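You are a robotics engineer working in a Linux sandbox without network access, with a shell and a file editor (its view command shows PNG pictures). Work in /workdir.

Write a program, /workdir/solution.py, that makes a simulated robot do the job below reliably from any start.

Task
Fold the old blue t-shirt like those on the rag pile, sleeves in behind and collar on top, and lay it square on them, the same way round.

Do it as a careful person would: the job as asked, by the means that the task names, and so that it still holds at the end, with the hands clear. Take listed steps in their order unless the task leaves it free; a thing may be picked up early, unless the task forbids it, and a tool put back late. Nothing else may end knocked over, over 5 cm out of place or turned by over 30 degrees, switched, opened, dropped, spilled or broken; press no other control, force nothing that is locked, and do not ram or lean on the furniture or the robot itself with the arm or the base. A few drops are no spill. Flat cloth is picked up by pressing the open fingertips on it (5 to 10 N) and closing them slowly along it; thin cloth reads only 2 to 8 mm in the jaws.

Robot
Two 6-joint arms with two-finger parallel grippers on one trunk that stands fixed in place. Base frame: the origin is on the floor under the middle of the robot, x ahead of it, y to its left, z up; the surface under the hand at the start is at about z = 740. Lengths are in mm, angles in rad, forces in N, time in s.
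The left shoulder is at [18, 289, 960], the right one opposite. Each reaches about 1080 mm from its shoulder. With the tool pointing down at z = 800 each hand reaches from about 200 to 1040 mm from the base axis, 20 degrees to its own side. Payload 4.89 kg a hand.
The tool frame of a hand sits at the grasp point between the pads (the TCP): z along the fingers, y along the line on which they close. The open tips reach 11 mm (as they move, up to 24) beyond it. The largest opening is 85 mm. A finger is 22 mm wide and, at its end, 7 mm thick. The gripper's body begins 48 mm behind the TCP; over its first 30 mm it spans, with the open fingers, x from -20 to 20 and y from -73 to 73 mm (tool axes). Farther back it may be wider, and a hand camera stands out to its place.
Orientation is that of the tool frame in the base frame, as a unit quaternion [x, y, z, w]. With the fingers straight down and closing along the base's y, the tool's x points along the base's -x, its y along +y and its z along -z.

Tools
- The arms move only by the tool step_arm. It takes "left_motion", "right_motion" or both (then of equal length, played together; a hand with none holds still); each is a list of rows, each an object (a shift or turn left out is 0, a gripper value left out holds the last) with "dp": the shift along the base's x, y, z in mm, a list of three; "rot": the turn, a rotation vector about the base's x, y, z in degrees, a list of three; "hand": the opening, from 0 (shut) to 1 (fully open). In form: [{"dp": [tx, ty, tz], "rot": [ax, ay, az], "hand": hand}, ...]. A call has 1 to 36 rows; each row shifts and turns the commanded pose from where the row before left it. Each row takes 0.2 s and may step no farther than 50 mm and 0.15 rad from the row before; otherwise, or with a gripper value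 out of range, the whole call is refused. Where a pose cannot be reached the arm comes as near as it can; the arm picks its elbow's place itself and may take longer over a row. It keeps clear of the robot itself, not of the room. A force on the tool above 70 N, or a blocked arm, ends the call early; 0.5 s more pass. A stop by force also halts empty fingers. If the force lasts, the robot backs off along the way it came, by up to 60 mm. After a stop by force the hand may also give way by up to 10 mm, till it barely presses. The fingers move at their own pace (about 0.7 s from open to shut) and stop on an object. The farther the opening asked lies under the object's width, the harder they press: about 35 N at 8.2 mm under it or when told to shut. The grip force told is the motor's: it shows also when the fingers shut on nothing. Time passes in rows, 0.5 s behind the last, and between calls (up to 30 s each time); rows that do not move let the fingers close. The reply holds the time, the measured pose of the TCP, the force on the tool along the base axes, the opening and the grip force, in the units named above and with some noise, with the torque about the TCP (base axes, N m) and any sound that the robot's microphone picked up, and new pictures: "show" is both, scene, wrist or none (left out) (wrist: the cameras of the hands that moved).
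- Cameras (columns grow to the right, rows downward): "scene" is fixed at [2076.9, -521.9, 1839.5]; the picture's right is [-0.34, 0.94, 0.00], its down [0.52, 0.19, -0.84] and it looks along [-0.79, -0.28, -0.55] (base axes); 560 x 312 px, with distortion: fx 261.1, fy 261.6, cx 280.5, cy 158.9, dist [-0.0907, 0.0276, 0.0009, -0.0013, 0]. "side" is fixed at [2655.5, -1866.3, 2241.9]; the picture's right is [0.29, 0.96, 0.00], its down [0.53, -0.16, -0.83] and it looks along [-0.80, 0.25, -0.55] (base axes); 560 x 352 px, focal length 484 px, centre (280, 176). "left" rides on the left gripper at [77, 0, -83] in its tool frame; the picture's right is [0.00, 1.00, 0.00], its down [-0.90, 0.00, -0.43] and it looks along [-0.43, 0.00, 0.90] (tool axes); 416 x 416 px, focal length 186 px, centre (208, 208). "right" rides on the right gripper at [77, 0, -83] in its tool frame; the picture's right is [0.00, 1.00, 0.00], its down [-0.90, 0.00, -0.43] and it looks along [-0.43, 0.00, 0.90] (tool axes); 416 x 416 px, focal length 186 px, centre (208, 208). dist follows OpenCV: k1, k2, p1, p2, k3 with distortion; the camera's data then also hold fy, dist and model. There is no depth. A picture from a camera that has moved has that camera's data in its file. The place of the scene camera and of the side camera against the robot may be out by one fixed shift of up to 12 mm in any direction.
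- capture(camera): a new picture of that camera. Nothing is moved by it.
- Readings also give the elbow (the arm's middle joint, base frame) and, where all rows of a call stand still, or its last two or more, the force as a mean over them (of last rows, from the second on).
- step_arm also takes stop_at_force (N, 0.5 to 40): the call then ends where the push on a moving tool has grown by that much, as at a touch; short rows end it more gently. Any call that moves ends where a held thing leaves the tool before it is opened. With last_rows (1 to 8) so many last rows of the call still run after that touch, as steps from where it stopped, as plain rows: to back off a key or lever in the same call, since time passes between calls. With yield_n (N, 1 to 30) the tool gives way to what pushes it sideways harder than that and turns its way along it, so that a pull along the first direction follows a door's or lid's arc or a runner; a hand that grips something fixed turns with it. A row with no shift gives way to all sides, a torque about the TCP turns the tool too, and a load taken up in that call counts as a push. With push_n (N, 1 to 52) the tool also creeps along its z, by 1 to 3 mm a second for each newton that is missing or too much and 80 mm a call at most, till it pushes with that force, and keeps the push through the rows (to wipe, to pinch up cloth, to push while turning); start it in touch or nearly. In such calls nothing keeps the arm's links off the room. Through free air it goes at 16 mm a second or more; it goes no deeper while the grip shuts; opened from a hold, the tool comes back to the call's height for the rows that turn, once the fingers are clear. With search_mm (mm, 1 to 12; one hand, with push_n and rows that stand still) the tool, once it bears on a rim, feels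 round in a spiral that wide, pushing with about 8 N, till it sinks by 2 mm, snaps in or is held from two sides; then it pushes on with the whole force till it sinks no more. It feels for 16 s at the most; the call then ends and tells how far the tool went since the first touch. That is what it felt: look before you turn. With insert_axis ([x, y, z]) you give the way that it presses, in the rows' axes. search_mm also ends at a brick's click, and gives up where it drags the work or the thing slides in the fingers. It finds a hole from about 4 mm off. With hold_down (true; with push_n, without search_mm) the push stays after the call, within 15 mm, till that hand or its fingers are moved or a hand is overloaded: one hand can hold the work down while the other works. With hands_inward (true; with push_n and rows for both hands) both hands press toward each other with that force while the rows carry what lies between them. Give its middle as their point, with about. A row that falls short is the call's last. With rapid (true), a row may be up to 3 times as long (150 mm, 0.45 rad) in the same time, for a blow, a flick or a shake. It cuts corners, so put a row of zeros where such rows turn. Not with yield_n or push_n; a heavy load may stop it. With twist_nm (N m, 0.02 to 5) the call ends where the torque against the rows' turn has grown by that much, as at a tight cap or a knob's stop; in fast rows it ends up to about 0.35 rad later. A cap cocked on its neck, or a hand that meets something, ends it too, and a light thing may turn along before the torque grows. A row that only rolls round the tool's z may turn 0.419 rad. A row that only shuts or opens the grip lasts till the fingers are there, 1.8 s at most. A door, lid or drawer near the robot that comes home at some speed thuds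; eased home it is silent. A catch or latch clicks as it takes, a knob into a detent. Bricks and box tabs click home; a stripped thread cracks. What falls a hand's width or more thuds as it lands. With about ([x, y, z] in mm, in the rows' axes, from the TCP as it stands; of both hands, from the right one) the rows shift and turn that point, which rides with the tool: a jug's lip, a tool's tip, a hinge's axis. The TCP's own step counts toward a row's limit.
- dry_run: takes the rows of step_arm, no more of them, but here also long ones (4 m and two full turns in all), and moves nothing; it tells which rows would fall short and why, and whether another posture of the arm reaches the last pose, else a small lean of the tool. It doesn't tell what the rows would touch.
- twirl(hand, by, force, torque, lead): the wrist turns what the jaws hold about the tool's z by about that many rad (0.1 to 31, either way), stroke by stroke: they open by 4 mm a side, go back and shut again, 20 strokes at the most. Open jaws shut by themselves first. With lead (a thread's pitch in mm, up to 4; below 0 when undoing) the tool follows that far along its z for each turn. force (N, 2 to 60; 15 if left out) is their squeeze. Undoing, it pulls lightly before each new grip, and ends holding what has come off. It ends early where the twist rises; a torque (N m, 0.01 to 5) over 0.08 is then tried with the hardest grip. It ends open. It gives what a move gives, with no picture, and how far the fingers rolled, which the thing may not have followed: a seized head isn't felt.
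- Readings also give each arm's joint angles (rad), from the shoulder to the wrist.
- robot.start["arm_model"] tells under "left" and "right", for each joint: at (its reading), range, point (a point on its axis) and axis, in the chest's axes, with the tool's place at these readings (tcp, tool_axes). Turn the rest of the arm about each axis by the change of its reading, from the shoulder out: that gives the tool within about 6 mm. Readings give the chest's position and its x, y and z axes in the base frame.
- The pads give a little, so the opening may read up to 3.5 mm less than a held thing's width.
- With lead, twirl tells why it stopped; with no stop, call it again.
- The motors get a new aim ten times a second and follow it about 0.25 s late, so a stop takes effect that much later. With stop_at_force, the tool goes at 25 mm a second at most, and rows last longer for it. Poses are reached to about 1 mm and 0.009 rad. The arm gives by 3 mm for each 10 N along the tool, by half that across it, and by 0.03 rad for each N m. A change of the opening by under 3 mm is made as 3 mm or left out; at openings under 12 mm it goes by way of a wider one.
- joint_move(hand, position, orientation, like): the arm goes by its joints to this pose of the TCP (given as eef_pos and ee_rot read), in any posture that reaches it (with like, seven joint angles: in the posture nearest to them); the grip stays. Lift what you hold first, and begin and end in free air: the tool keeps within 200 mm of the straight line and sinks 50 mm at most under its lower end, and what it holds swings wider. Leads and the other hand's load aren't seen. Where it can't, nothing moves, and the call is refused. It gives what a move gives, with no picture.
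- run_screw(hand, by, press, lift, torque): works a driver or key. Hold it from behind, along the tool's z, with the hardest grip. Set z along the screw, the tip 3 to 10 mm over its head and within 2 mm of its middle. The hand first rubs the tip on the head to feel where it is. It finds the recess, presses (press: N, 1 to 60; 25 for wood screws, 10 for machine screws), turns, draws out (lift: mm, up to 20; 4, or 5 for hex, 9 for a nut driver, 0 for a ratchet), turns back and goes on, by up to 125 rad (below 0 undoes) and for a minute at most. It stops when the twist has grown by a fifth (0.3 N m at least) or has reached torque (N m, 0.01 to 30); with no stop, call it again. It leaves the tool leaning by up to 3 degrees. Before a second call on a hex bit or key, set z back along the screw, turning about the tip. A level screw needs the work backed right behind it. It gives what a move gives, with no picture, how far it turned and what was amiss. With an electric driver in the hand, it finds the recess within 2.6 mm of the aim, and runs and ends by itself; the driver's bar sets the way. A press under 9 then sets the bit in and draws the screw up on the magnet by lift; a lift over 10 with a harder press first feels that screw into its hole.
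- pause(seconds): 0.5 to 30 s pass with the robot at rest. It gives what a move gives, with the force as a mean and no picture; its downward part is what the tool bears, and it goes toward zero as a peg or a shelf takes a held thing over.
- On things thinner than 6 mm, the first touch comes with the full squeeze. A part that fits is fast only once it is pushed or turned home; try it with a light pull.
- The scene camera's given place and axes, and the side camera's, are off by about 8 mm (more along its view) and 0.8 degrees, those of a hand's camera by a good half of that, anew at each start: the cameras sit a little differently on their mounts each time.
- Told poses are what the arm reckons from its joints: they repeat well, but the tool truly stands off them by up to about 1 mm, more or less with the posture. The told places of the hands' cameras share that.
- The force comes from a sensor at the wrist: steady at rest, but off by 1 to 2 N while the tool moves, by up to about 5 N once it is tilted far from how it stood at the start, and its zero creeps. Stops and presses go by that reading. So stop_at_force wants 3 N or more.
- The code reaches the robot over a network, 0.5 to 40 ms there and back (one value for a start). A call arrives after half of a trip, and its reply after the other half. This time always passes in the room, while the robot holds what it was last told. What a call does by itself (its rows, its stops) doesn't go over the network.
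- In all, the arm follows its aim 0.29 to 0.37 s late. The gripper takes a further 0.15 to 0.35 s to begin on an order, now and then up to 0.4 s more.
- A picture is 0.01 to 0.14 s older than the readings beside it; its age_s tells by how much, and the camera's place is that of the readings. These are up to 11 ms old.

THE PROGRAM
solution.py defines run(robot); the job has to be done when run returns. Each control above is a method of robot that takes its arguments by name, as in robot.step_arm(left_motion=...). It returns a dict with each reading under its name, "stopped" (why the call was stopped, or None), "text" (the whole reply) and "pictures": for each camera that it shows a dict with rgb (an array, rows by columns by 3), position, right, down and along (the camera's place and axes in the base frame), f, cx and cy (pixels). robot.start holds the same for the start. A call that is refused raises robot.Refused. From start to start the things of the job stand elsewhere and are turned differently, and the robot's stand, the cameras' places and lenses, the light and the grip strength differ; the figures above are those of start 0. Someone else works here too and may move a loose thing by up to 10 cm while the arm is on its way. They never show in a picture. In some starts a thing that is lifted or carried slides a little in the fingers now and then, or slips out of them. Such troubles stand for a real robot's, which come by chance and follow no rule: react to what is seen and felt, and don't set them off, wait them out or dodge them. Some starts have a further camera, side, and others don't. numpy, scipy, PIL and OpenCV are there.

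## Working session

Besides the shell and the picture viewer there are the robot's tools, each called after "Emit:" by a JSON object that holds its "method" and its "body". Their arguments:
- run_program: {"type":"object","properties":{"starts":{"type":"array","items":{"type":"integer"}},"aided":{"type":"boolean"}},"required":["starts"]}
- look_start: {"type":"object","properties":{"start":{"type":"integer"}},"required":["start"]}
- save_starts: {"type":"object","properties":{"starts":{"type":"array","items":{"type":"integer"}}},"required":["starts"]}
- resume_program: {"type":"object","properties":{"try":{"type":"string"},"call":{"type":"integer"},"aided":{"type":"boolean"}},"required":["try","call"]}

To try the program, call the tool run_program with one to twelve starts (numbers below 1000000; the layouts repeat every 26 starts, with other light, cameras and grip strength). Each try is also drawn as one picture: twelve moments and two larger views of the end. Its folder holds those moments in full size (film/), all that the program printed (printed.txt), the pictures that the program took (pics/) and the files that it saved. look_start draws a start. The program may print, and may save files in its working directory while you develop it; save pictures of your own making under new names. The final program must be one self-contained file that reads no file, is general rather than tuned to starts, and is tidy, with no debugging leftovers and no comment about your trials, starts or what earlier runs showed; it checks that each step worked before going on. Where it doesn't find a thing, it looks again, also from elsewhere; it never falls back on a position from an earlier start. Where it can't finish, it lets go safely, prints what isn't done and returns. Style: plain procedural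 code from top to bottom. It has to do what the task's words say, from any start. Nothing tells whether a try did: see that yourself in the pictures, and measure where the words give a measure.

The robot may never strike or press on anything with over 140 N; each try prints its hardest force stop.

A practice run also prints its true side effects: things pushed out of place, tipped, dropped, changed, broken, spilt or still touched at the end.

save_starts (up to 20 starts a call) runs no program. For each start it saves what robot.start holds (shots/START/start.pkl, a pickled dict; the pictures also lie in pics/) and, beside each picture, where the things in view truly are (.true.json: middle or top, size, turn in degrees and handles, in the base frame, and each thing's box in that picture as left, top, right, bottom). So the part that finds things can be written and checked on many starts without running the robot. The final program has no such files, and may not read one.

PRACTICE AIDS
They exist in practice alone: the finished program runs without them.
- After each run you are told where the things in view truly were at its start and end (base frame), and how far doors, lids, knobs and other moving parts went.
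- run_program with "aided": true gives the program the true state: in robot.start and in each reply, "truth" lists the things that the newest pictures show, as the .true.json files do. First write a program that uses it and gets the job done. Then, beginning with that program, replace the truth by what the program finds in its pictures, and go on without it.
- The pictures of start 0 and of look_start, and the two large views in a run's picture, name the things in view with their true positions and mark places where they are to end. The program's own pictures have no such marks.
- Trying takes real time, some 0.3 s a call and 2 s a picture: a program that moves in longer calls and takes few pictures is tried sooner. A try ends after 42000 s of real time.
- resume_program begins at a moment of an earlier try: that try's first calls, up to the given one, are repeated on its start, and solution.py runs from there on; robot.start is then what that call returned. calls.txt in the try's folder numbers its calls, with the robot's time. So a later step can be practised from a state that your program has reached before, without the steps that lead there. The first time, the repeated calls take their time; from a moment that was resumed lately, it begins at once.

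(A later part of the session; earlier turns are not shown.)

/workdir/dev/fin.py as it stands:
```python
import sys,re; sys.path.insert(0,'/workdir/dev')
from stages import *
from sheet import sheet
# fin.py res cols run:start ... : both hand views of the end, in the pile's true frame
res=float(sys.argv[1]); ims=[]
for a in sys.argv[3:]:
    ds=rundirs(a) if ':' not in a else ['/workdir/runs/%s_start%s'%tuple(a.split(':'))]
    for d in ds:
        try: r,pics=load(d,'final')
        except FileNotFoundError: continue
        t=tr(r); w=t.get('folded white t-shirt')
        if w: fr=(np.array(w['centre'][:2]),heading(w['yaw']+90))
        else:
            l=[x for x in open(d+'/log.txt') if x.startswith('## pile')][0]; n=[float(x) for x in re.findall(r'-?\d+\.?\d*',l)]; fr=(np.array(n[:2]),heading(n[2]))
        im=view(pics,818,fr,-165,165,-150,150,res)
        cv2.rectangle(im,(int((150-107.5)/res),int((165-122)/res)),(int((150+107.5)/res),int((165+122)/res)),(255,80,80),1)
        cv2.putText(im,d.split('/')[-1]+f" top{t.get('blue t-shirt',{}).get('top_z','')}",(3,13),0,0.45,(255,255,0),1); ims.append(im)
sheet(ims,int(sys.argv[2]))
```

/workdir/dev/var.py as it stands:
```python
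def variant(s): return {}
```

```bash
cd /workdir; for d in runs/018_*; do echo "== $d"; grep -E '^(##|!!|Trace|   (flat|sleeve|flank))|Error|reach|blocked' $d/log.txt | cut -c1-230; done; python3 dev/stages.py 018 1.6
```

```text
== runs/018_start28
## pile (array([ 454.2, -304.7]), 7.9) 800.2 [1.  0.6 0.2 0.1] near 234.0 place (array([400., 132.]), -14.0)
   flat? 211.0 211.0
   flat? 17.0 17.0
## flat (array([405.1, 132.5]), -15.0)
   sleeve? 275.0
   sleeve? 104.0
   flank? [104, 102, 102, 102, 102, 104, 108, 155, 159]
   flank? [104, 102, 102, 102, 103, 102, 103, 104, 103]
   sleeve? 270.0
   sleeve? 111.0
   flank? [104, 105, 107, 113, 114, 121, 130, 139, 144]
   flank? [103, 106, 108, 111, 111, 107, 104, 101, 95]
## strip (array([397.6, 140.9]), -15.9) 497.94 208.23
## packet (array([402.3, 145.6]), -18.0) 251.49 209.88
## pile2 (array([ 454.5, -305.6]), 8.4) 799.25 [1.  0.3 0.2 0.1]
## final [-126.2 -112.9] [112.7 109.1] {'name': 'blue t-shirt', 'centre': [439.0, -308.0, 813.0], 'corners': [[321.0, -216.0, 811.0], [356.0, -430.0, 810.0], [563.0, -390.0, 816.0], [545.0, -191.0, 808.0]], 'top_z': 836.0, 'own_co
== runs/018_start34
## pile (array([ 627.6, -233.7]), -25.8) 798.96 [1.  0.1 0.1 0.1] near 334.0 place (array([410., 180.]), -14.0)
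   flat? 200.0 200.0
   flat? 16.0 16.0
## flat (array([413. , 178.3]), -14.6)
   sleeve? 275.0
   sleeve? 107.0
   flank? [106, 106, 104, 104, 106, 109, 116, 163, 170]
   flank? [107, 107, 104, 102, 105, 108, 108, 108, 107]
   sleeve? 271.0
   sleeve? 109.0
   flank? [104, 107, 107, 108, 113, 121, 133, 146, 162]
   flank? [104, 107, 107, 109, 110, 109, 108, 106, 102]
## strip (array([419.8, 172.5]), -14.2) 491.55 211.54
## packet (array([422.1, 173.4]), -14.6) 244.01 213.23
## pile2 (array([ 626.9, -234. ]), -25.2) 800.53 [1.  0.1 0.1 0.1]
## final [-113.4 -116.1] [120.7 115.9] {'name': 'blue t-shirt', 'centre': [621.0, -235.0, 815.0], 'corners': [[489.0, -287.0, 808.0], [697.0, -370.0, 811.0], [772.0, -184.0, 808.0], [574.0, -93.0, 815.0]], 'top_z': 839.0, 'own_cor
== runs/018_start35
## pile (array([ 688.6, -433.3]), 26.1) 802.73 [1.  0.2 0.1 0.1] near 384.0 place (array([402.,  20.]), -2.0)
   flat? 242.0 242.0
   flat? 16.0 16.0
## flat (array([403.8,  23.8]), -3.3)
   sleeve? 275.0
   sleeve? 104.0
   flank? [103, 103, 102, 102, 103, 107, 122, 160, 171]
   flank? [102, 102, 102, 102, 103, 107, 109, 108, 107]
   sleeve? 271.0
   sleeve? 105.0
   flank? [101, 103, 104, 106, 111, 113, 137, 162, 168]
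   flank? [101, 103, 104, 106, 108, 108, 107, 106, 104]
## strip (array([397.1,  22.1]), -2.6) 494.15 208.05
## packet (array([399.5,  24.1]), -3.5) 249.33 206.28
## pile2 (array([ 689.2, -433.3]), 26.1) 802.32 [1.  0.1 0.1 0.1]
## final [-110.9 -116.1] [127.3 106.2] {'name': 'blue t-shirt', 'centre': [688.0, -439.0, 815.0], 'corners': [[554.0, -396.0, 823.0], [655.0, -580.0, 813.0], [842.0, -459.0, 807.0], [760.0, -294.0, 810.0]], 'top_z': 838.0, 'own_co
== runs/018_start38
## pile (array([ 601. , -330.3]), 1.6) 799.42 [1.  0.4 0.2 0.1] near 338.0 place (array([400.,  84.]), -10.0)
   flat? 219.0 219.0
   flat? 13.0 14.0
## flat (array([407.3,  86. ]), -10.2)
   sleeve? 268.0
   sleeve? 107.0
   flank? [106, 107, 104, 104, 106, 109, 115, 148, 164]
   flank? [105, 106, 104, 105, 107, 109, 109, 108, 106]
   sleeve? 271.0
   sleeve? 107.0
   flank? [106, 106, 107, 107, 110, 117, 124, 132, 135]
   flank? [106, 107, 107, 108, 106, 98, 96, 96, 90]
## strip (array([406.3,  93.8]), -10.4) 489.21 207.87
## packet (array([411.6, 100.7]), -13.0) 247.59 213.12
## pile2 (array([ 600.5, -330.9]), 1.6) 798.56 [1.  0.4 0.2 0.1]
## final [-119.7 -117.2] [125.2 107.8] {'name': 'blue t-shirt', 'centre': [593.0, -335.0, 814.0], 'corners': [[493.0, -227.0, 816.0], [496.0, -446.0, 810.0], [717.0, -415.0, 803.0], [710.0, -244.0, 813.0]], 'top_z': 836.0, 'own_co
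== runs/018_start41
## pile (array([ 602.2, -466.3]), -3.9) 799.6 [1.  0.2 0.1 0.1] near 332.0 place (array([400.,  20.]), -2.0)
   flat? 218.0 218.0
   flat? 17.0 17.0
## flat (array([402.9,  21.9]), -3.1)
   sleeve? 273.0
   sleeve? 103.0
   flank? [101, 102, 101, 102, 102, 106, 120, 170, 171]
   flank? [101, 102, 100, 102, 102, 104, 105, 105, 105]
   sleeve? 271.0
   sleeve? 108.0
   flank? [103, 104, 107, 108, 109, 122, 145, 167, 172]
   flank? [103, 104, 107, 107, 107, 109, 110, 108, 106]
## strip (array([406.,  27.]), -4.0) 482.41 208.67
## packet (array([411.6,  27.7]), -4.3) 241.79 207.93
## pile2 (array([ 602., -467.]), -3.5) 800.22 [1.  0.2 0.1 0.1]
## final [-113.7 -108.7] [126.4 111.7] {'name': 'blue t-shirt', 'centre': [600.0, -467.0, 814.0], 'corners': [[488.0, -557.0, 823.0], [698.0, -575.0, 812.0], [721.0, -380.0, 807.0], [511.0, -355.0, 818.0]], 'top_z': 843.0, 'own_co
== runs/018_start46
## pile (array([ 618.4, -330.9]), -3.9) 797.06 [1.  0.2 0.1 0.1] near 434.0 place (array([462., 100.]), -12.0)
   flat? 240.0 240.0
   flat? 18.0 18.0
## flat (array([460.3,  97.9]), -12.8)
   sleeve? 272.0
   sleeve? 105.0
   flank? [104, 105, 103, 103, 106, 109, 116, 162, 171]
   flank? [104, 105, 103, 105, 107, 107, 107, 107, 105]
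   sleeve? 271.0
   sleeve? 106.0
   flank? [103, 104, 106, 105, 111, 119, 149, 171, 171]
   flank? [103, 104, 106, 106, 108, 109, 109, 109, 107]
## strip (array([464. ,  97.7]), -12.8) 489.75 210.82
48 fold_half/take t=119.8 real=1012 l[934, 147, 877] F0.6 gap47.2 g0 r[896, -100, 883] F0.1 gap47.2 g0  left hand out of reach, approached as far as the arm can: row 10 (row 10: joint 3 at its end (1 is at the shoulder); short by 
!! While folding the shirt in half: the left hand did not get to [ 949.  134.  845. -103.   -8.  -33.].
49 work/withdraw t=121.5 real=1015 l[933, 147, 898] F0.9 gap43.2 g0 r[896, -100, 914] F0.3 gap42.4 g0  left hand out of reach, approached as far as the arm can: row 2 (row 2: joint 3 at its end (1 is at the shoulder); short by 11.
## strip (array([463.6,  97.8]), -12.8) 490.18 211.0
51 fold_half/take t=129.0 real=1024 l[935, 147, 878] F1.1 gap47.2 g0 r[896, -100, 884] F-0.1 gap47.2 g0  left hand out of reach, approached as far as the arm can: row 10 (row 10: joint 3 at its end (1 is at the shoulder); short by
!! While folding the shirt in half: the left hand did not get to [ 949.  134.  845. -103.   -8.  -33.].
52 work/withdraw t=130.8 real=1026 l[933, 148, 898] F0.8 gap42.4 g0 r[895, -100, 915] F-0.4 gap43.2 g0  left hand out of reach, approached as far as the arm can: row 2 (row 2: joint 3 at its end (1 is at the shoulder); short by 11
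## strip (array([464.8,  97.3]), -12.8) 488.39 210.44
54 fold_half/take t=138.0 real=1038 l[935, 148, 876] F0.4 gap47.2 g0 r[896, -100, 884] F-0.1 gap47.2 g0  left hand out of reach, approached as far as the arm can: row 10 (row 10: joint 3 at its end (1 is at the shoulder); short by
!! While folding the shirt in half: the left hand did not get to [ 949.  134.  845. -103.   -8.  -33.].
55 work/withdraw t=139.6 real=1041 l[933, 148, 897] F0.8 gap42.4 g0 r[895, -100, 914] F0.0 gap42.4 g0  left hand out of reach, approached as far as the arm can: row 2 (row 2: joint 3 at its end (1 is at the shoulder); short by 11.
!! The shirt is not folded and on the pile: folding the shirt in half did not work.
```

View /workdir/dev/m.png

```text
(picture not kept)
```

```bash
cd /workdir; python3 dev/fin.py 0.5 3 018; for d in runs/018_*; do echo "== $d"; grep -E 'fold_half|turn_onto|close' $d/log.txt | tail -24 | cut -c1-150 | grep -E 'gap[0-9]\.|gap1[0-9]\.|close' | tail -12; done
```

```text
== runs/018_start28
   close right 476 [0.7 1.  3.8]
   close right 315 [0.7 1.3 2. ]
   close left 341 [1.3 1.6 4.2]
51 fold_half/take t=126.6 real=1130 l[858, 92, 768] F9.1 gap3.6 g33 r[808, -58, 768] F8.7 gap7.6 g4 
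52 fold_half/carry t=129.3 real=1175 l[664, 147, 969] F1.1 gap3.6 g32 r[618, -4, 967] F-0.2 gap4.4 g32 
53 fold_half/carry t=131.7 real=1215 l[469, 202, 786] F1.1 gap3.6 g33 r[425, 50, 787] F0.6 gap4.4 g32 
   close right 390 [ 0.8  4.  27.1]
   close left 408 [ 0.6  2.4 17.7]
62 turn_onto_pile/take t=153.5 real=1371 l[470, 204, 770] F7.7 gap6.8 g20 r[430, 56, 768] F9.0 gap6.8 g23 
63 turn_onto_pile/carry t=156.2 real=1422 l[609, 159, 1044] F0.0 gap6.4 g19 r[560, 13, 1043] F-0.5 gap5.2 g33 
64 turn_onto_pile/carry t=160.3 real=1486 l[289, -252, 1002] F0.4 gap6.4 g18 r[314, -404, 1001] F-0.4 gap5.2 g33 
65 turn_onto_pile/carry t=163.4 real=1547 l[518, -219, 841] F5.9 gap6.8 g20 r[541, -370, 841] F3.5 gap5.2 g33 
== runs/018_start34
   close right 453 [0.7 1.  3.4]
   close right 324 [0.4 0.6 1.2]
   close left 329 [0.9 2.5 5.9]
55 fold_half/take t=129.1 real=931 l[857, 143, 766] F6.6 gap6.9 g7 r[837, -14, 768] F9.7 gap5.3 g33 
56 fold_half/carry t=131.8 real=985 l[674, 190, 955] F-0.3 gap6.0 g4 r[645, 34, 965] F-0.1 gap5.3 g33 
57 fold_half/carry t=134.1 real=1024 l[490, 237, 785] F0.5 gap5.5 g4 r[450, 82, 786] F0.6 gap4.8 g32 
   close right 370 [ 1.   3.3 24.6]
   close left 389 [ 1.2  2.8 16.2]
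66 turn_onto_pile/take t=153.1 real=1161 l[487, 236, 767] F8.1 gap4.8 g33 r[451, 87, 768] F10.1 gap8.1 g21 
67 turn_onto_pile/carry t=155.8 real=1219 l[623, 200, 1038] F-0.6 gap4.4 g33 r[583, 51, 1037] F-1.1 gap7.6 g19 
68 turn_onto_pile/carry t=158.8 real=1274 l[521, -99, 995] F0.3 gap4.4 g33 r[457, -238, 996] F0.6 gap7.6 g20 
69 turn_onto_pile/carry t=161.7 real=1339 l[725, -195, 842] F2.2 gap4.8 g32 r[660, -334, 842] F1.9 gap8.1 g20 
== runs/018_start35
   close right 468 [1.  1.2 2. ]
   close right 344 [0.3 1.3 2.1]
   close left 334 [0.3 1.  2.1]
53 fold_half/take t=135.9 real=979 l[852, 80, 768] F8.4 gap4.0 g35 r[851, -78, 769] F10.0 gap4.0 g45 
54 fold_half/carry t=138.6 real=1026 l[654, 90, 965] F0.5 gap4.0 g35 r[649, -69, 970] F-0.4 gap4.0 g45 
55 fold_half/carry t=141.8 real=1083 l[453, 99, 787] F1.5 gap4.0 g35 r[446, -59, 787] F0.9 gap4.0 g45 
   close right 395 [ 1.6  5.  21. ]
   close left 400 [ 1.8  3.9 22.6]
64 turn_onto_pile/take t=163.0 real=1230 l[452, 97, 770] F6.7 gap7.2 g29 r[444, -55, 768] F11.4 gap6.8 g31 
65 turn_onto_pile/carry t=165.7 real=1289 l[595, 89, 1045] F-0.1 gap6.8 g27 r[586, -64, 1044] F-0.3 gap6.8 g29 
66 turn_onto_pile/carry t=170.1 real=1376 l[512, -426, 1002] F0.3 gap6.8 g26 r[584, -570, 1002] F0.4 gap6.5 g29 
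67 turn_onto_pile/carry t=173.2 real=1443 l[716, -325, 846] F2.7 gap6.8 g27 r[791, -469, 844] F2.7 gap6.8 g29 
== runs/018_start38
   close right 464 [0.7 1.3 2. ]
   close right 310 [2.  2.  3.9]
   close left 303 [1.3 2.8 9.2]
51 fold_half/take t=124.8 real=966 l[853, 92, 768] F9.4 gap5.2 g36 r[827, -63, 770] F8.3 gap6.0 g25 
52 fold_half/carry t=127.3 real=1014 l[663, 126, 960] F-0.3 gap4.8 g36 r[636, -29, 963] F0.3 gap5.5 g24 
53 fold_half/carry t=129.6 real=1055 l[472, 163, 786] F-0.1 gap4.8 g36 r[443, 7, 788] F0.5 gap5.5 g23 
   close right 377 [ 1.5  2.7 21.6]
   close left 379 [ 1.1  2.1 18.4]
62 turn_onto_pile/take t=148.5 real=1214 l[472, 166, 769] F12.1 gap7.5 g21 r[441, 15, 770] F8.3 gap7.2 g26 
63 turn_onto_pile/carry t=151.2 real=1271 l[615, 134, 1038] F-1.2 gap6.8 g17 r[580, -17, 1039] F-0.1 gap6.8 g24 
64 turn_onto_pile/carry t=154.9 real=1335 l[444, -258, 996] F-0.4 gap6.8 g17 r[448, -413, 997] F-0.3 gap6.8 g24 
65 turn_onto_pile/carry t=157.7 real=1398 l[671, -252, 841] F3.4 gap7.2 g19 r[677, -405, 841] F6.8 gap7.2 g26 
== runs/018_start41
   close right 457 [1.1 1.7 2.8]
   close right 327 [0.6 1.3 2. ]
   close left 325 [0.5 0.7 2.5]
53 fold_half/take t=127.2 real=899 l[849, 75, 768] F9.9 gap4.4 g41 r[846, -82, 768] F8.7 gap5.2 g27 
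54 fold_half/carry t=129.7 real=939 l[657, 88, 960] F0.4 gap4.4 g41 r[649, -69, 964] F-0.6 gap4.8 g26 
55 fold_half/carry t=132.0 real=982 l[464, 102, 787] F1.4 gap4.0 g41 r[453, -56, 787] F-0.2 gap4.4 g26 
   close right 373 [ 0.9  1.7 21.8]
   close left 374 [ 2.   2.6 20.9]
64 turn_onto_pile/take t=152.8 real=1142 l[457, 101, 770] F10.4 gap8.0 g30 r[449, -52, 768] F10.2 gap8.0 g28 
65 turn_onto_pile/carry t=155.5 real=1197 l[601, 91, 1034] F-0.5 gap7.2 g27 r[590, -64, 1033] F-0.5 gap7.6 g26 
66 turn_onto_pile/carry t=159.6 real=1268 l[455, -380, 993] F0.3 gap7.2 g27 r[447, -535, 993] F-0.3 gap7.6 g26 
67 turn_onto_pile/carry t=162.5 real=1332 l[670, -386, 845] F3.8 gap7.2 g27 r[668, -547, 841] F4.2 gap8.0 g28 
== runs/018_start46
   close right 408 [ 1.   6.1 12.8]
   close left 494 [ 0.6  1.6 70.1]
   close left 318 [0.7 1.  1.4]
   close left 469 [1.9 3.4 4.2]
   close right 317 [1.6 2.4 3.7]
   close right 472 [1.2 2.5 3.4]
```

View /workdir/dev/m.png

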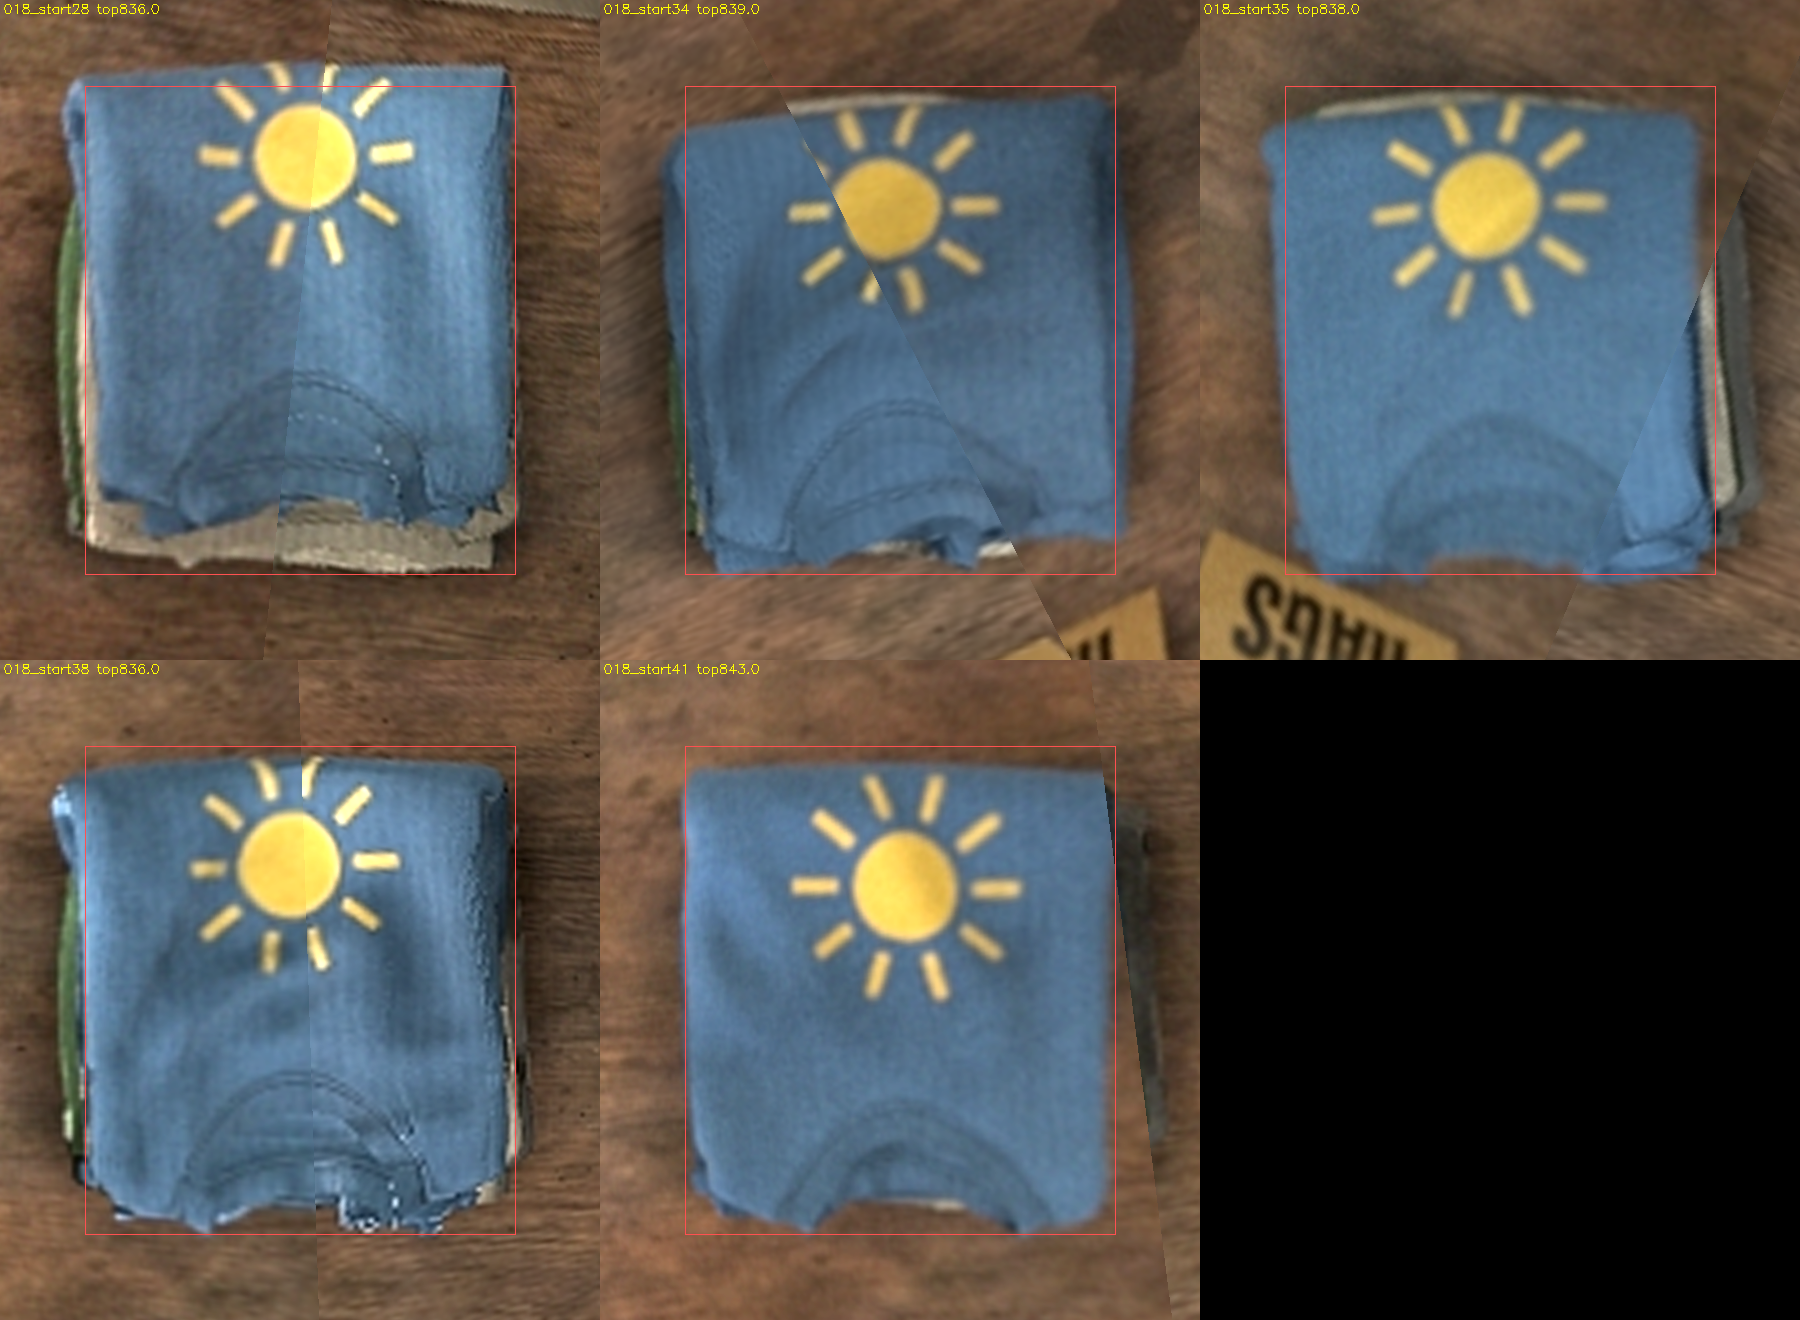

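```bash
cd /workdir && wc -l dev/p1.py dev/p2.py dev/hook.py dev/var.py && cat dev/mk.sh && cat dev/p1.py
```

```text
  199 dev/p1.py
  548 dev/p2.py
   33 dev/hook.py
    1 dev/var.py
  781 total
cd /workdir; cat dev/p1.py dev/p2.py dev/hook.py dev/var.py > solution.py; python3 -c "import ast;ast.parse(open('solution.py').read())"; python3 -m pyflakes solution.py 2>/dev/null; date
"""Fold the blue t-shirt like those on the rag pile and lay it square on them.

The shirt is taken by its sleeves and spread face down, collar toward the robot. Its sides are folded over its back
and its hem onto its collar. Then it is taken by that open end and turned over onto the pile.

A pose is [x, y, z of the fingertips, yaw, lean to x, lean to y], in mm and degrees; at yaw 0 the jaws close along y.
"""
import cv2
import numpy as np
from scipy import ndimage
from scipy.optimize import least_squares
from scipy.spatial import cKDTree
from scipy.spatial.transform import Rotation as Rot

SIDE = {"left": 1, "right": -1}
DOWN = Rot.from_quat([0, 1, 0, 0])
BENCH = 740.0
TIP = 24.0                                   # from the TCP to the shut fingertips
FINGER_ROW = 224                             # below this row a hand's own fingers are in its picture
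MAP_AT, CELL, MAP_SIZE = np.array([150.0, -850.0]), 2.0, (550, 850)

# One half of a flat t-shirt as (along, across) from the middle of its neck line.
NECK, SHOULDER, SLEEVE_TIP, CUFF_END, ARMPIT, HEM = np.array(
    [[0, 55], [48, 147], [113, 273], [205, 212], [185, 174], [478, 172]], float)

state = {}                                   # the last reply, and what was learnt of the cameras and the bench
shirt = {}                                   # its frame, its outline and the level of that


# ---------------------------------------------------------------- plane geometry

def unit(v):
    return np.asarray(v, float) / np.linalg.norm(v)


def across(v):
    return np.array([-v[1], v[0]])


def heading(degrees):
    return np.array([np.cos(np.radians(degrees)), np.sin(np.radians(degrees))])


def bearing(v):
    return np.degrees(np.arctan2(v[1], v[0]))


def to_base(frame, pts):
    """A frame is (origin, unit vector of its first axis)."""
    return frame[0] + np.asarray(pts, float) @ np.array([frame[1], across(frame[1])])


def to_frame(frame, pts):
    return (np.asarray(pts, float) - frame[0]) @ np.array([frame[1], across(frame[1])]).T


def ring(corners, spacing=1.0):
    """Evenly spaced points round a polygon."""
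    p = np.vstack([corners, corners[:1]])
    s = np.r_[0, np.cumsum(np.linalg.norm(np.diff(p, axis=0), axis=1))]
    t = np.arange(0, s[-1], spacing)
    return np.c_[np.interp(t, s, p[:, 0]), np.interp(t, s, p[:, 1])]


def shirt_shape():
    half = np.array([[18, 20], NECK, SHOULDER, SLEEVE_TIP, CUFF_END, ARMPIT, HEM])
    return np.vstack([half, half[::-1] * [1, -1]])


# ---------------------------------------------------------------- pictures

def camera(pic, mount=None):
    """The camera's place and axes, corrected by how it sits on its mount."""
    m = state["mount"][pic["hand"]] if mount is None else mount
    axes = np.array([pic["right"], pic["down"], pic["along"]], float).T
    return np.array(pic["position"], float) + axes @ m[:3], axes @ Rot.from_rotvec(m[3:] / 400).as_matrix()


def to_pixel(pic, xy, z):
    place, axes = camera(pic)
    c = (xy - place[:2]) @ axes[:2] + (z - place[2]) * axes[2]
    return pic["f"] * c[..., :2] / np.maximum(c[..., 2:], 1e-3) + [pic["cx"], pic["cy"]]


def to_level(pic, pixels, z, mount=None):
    place, axes = camera(pic, mount)
    ray = np.c_[(pixels - [pic["cx"], pic["cy"]]) / pic["f"], np.ones(len(pixels))] @ axes.T
    return place[:2] + ray[:, :2] * (z - place[2]) / ray[:, 2:]


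def map_xy():
    return MAP_AT + CELL * np.moveaxis(np.indices(MAP_SIZE), 0, -1)


def top_view(pic, z):
    """The picture laid onto the map at the level z, and which cells of the map it shows."""
    u, v = np.moveaxis(to_pixel(pic, map_xy(), z).clip(-9, 9999).astype(np.float32), -1, 0)
    seen = (u > 1) & (u < pic["rgb"].shape[1] - 2) & (v > 1) & (v < FINGER_ROW)
    return cv2.remap(pic["rgb"], u, v, cv2.INTER_LINEAR), seen


def tones(rgb):
    """Warmth (red over blue) and lightness, as logarithms."""
    c = np.log(cv2.GaussianBlur(rgb.astype(np.float32), (0, 0), 0.7) + 6)
    return np.array([c[..., 0] - c[..., 2], c.mean(-1)])


def learn_wood(pics):
    """The bench's tones in each camera: the middle of the warmer half of what it sees."""
    for hand in SIDE:
        warm, light = np.hstack([tones(p["rgb"][:FINGER_ROW]).reshape(2, -1) for p in pics if p["hand"] == hand])
        wood = warm > np.percentile(warm, 45)
        state["wood"][hand] = np.array([np.median(warm[wood]), np.median(light[wood])], np.float32)


def bench_map(pics, z):
    """Warmth and lightness against the wood; each spot is taken from the camera most nearly above it."""
    both, nearest = np.zeros((2, *MAP_SIZE), np.float32), np.full(MAP_SIZE, np.inf)
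    for pic in pics:
        rgb, seen = top_view(pic, z)
        away = np.linalg.norm(map_xy() - pic["position"][:2], axis=-1)
        better = seen & (away < nearest)
        both[:, better] = (tones(rgb) - state["wood"][pic["hand"]][:, None, None])[:, better]
        nearest[better] = away[better]
    return both[0], both[1], np.isfinite(nearest)


def largest(mask):
    labels, n = ndimage.label(ndimage.binary_opening(mask, iterations=2))
    return ndimage.binary_fill_holes(labels == 1 + np.bincount(labels.ravel())[1:].argmax()) if n else labels > 0


def outline(mask):
    """The mask's border in the base frame, anticlockwise from above, one point a millimetre."""
    fine = cv2.resize(cv2.GaussianBlur(mask.astype(np.float32), (0, 0), 0.8), None, fx=4, fy=4) > 0.5
    border = max(cv2.findContours(fine.astype(np.uint8), cv2.RETR_EXTERNAL, cv2.CHAIN_APPROX_NONE)[0], key=len)
    p = MAP_AT + CELL * (ndimage.gaussian_filter1d(border[:, 0, ::-1].astype(float), 3, axis=0, mode="wrap") - 1.5) / 4
    return ring(p if cv2.contourArea(p.astype(np.float32), True) > 0 else p[::-1])


def blue_mask(pics, z):
    warm, light, seen = bench_map(pics, z)
    on_bench = map_xy()[..., 0] > state["near"] - 30
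    return largest(ndimage.binary_closing((warm < -0.6) & (light > -0.9) & seen & on_bench, iterations=2)), seen


def matches(a, b):
    """Pixels of two pictures that show the same spots of the bench's grain."""
    half, reach = 16, 13
    free = ndimage.minimum_filter(a["seen"] & a["wood"], 2 * half + 3, mode="constant")
    cells = np.argwhere((free & ndimage.minimum_filter(b["seen"], 2 * (half + reach) + 3, mode="constant"))[::14, ::14]) * 14
    found = []
    for r, c in cells[:: 1 + len(cells) // 90]:
        s = cv2.matchTemplate(b["grain"][r - half - reach:r + half + reach + 1, c - half - reach:c + half + reach + 1],
                              a["grain"][r - half:r + half + 1, c - half:c + half + 1], cv2.TM_CCOEFF_NORMED)
        i, j = np.unravel_index(s.argmax(), s.shape)
        if s[i, j] > 0.55 and 0 < i < 2 * reach and 0 < j < 2 * reach:
            di, dj = [0.5 * (lo - hi) / (lo - 2 * top + hi - 1e-9) for lo, top, hi in (s[i - 1:i + 2, j], s[i, j - 1:j + 2])]
            found.append([[r, c], [r + i + di - reach, c + j + dj - reach]])
    xy = MAP_AT + CELL * np.reshape(found, (-1, 2, 2))
    return to_pixel(a, xy[:, 0], BENCH), to_pixel(b, xy[:, 1], BENCH)


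def calibrate(pics):
    """Find how the hand cameras sit on their mounts, so that all pictures agree about the bench's grain."""
    for pic in pics:
        rgb, pic["seen"] = top_view(pic, BENCH)
        warm, light = tones(rgb)
        pic["grain"] = light - cv2.GaussianBlur(light, (0, 0), 4)
        pic["wood"] = cv2.blur(warm, (5, 5)) > state["wood"][pic["hand"]][0] - 0.2
    pairs = [(a, b, matches(a, b)) for i, a in enumerate(pics) for b in pics[:i]]

    def misfit(values):
        m = dict(zip(SIDE, values.reshape(2, 6)))
        return np.concatenate([(to_level(a, pa, BENCH, m[a["hand"]]) - to_level(b, pb, BENCH, m[b["hand"]])).ravel()
                               for a, b, (pa, pb) in pairs] + [values / 4])

    state["mount"] = dict(zip(SIDE, least_squares(misfit, np.zeros(12), loss="soft_l1").x.reshape(2, 6)))


def near_edge(pics):
    """The x of the bench's near edge: the line across the map along which the tones change most."""
    change, count = np.zeros(MAP_SIZE[0]), np.zeros(MAP_SIZE[0])
    for pic in pics:
        rgb, seen = top_view(pic, BENCH)
        warm, light = ndimage.gaussian_filter(tones(rgb), (0, 1.5, 3), order=(0, 1, 0))
        usable = ndimage.minimum_filter(seen, 13, mode="constant") & (np.abs(map_xy()[..., 1]) < 480)
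        change += (np.minimum(np.hypot(2 * warm, light), 0.06) * usable).sum(1)
        count += usable.sum(1)
    return MAP_AT[0] + CELL * (change / (count + 100))[:MAP_SIZE[0] * 2 // 5].argmax()


def straight_run(line, i, way):
    """How far the outline runs straight from its point i."""
    for n in range(30, 300, 4):
        pts = line[(i + way * np.arange(6, n)) % len(line)]
        if np.abs((pts - pts[0]) @ across(unit(pts[-1] - pts[0]))).max() > 6:
            break
    return n
```

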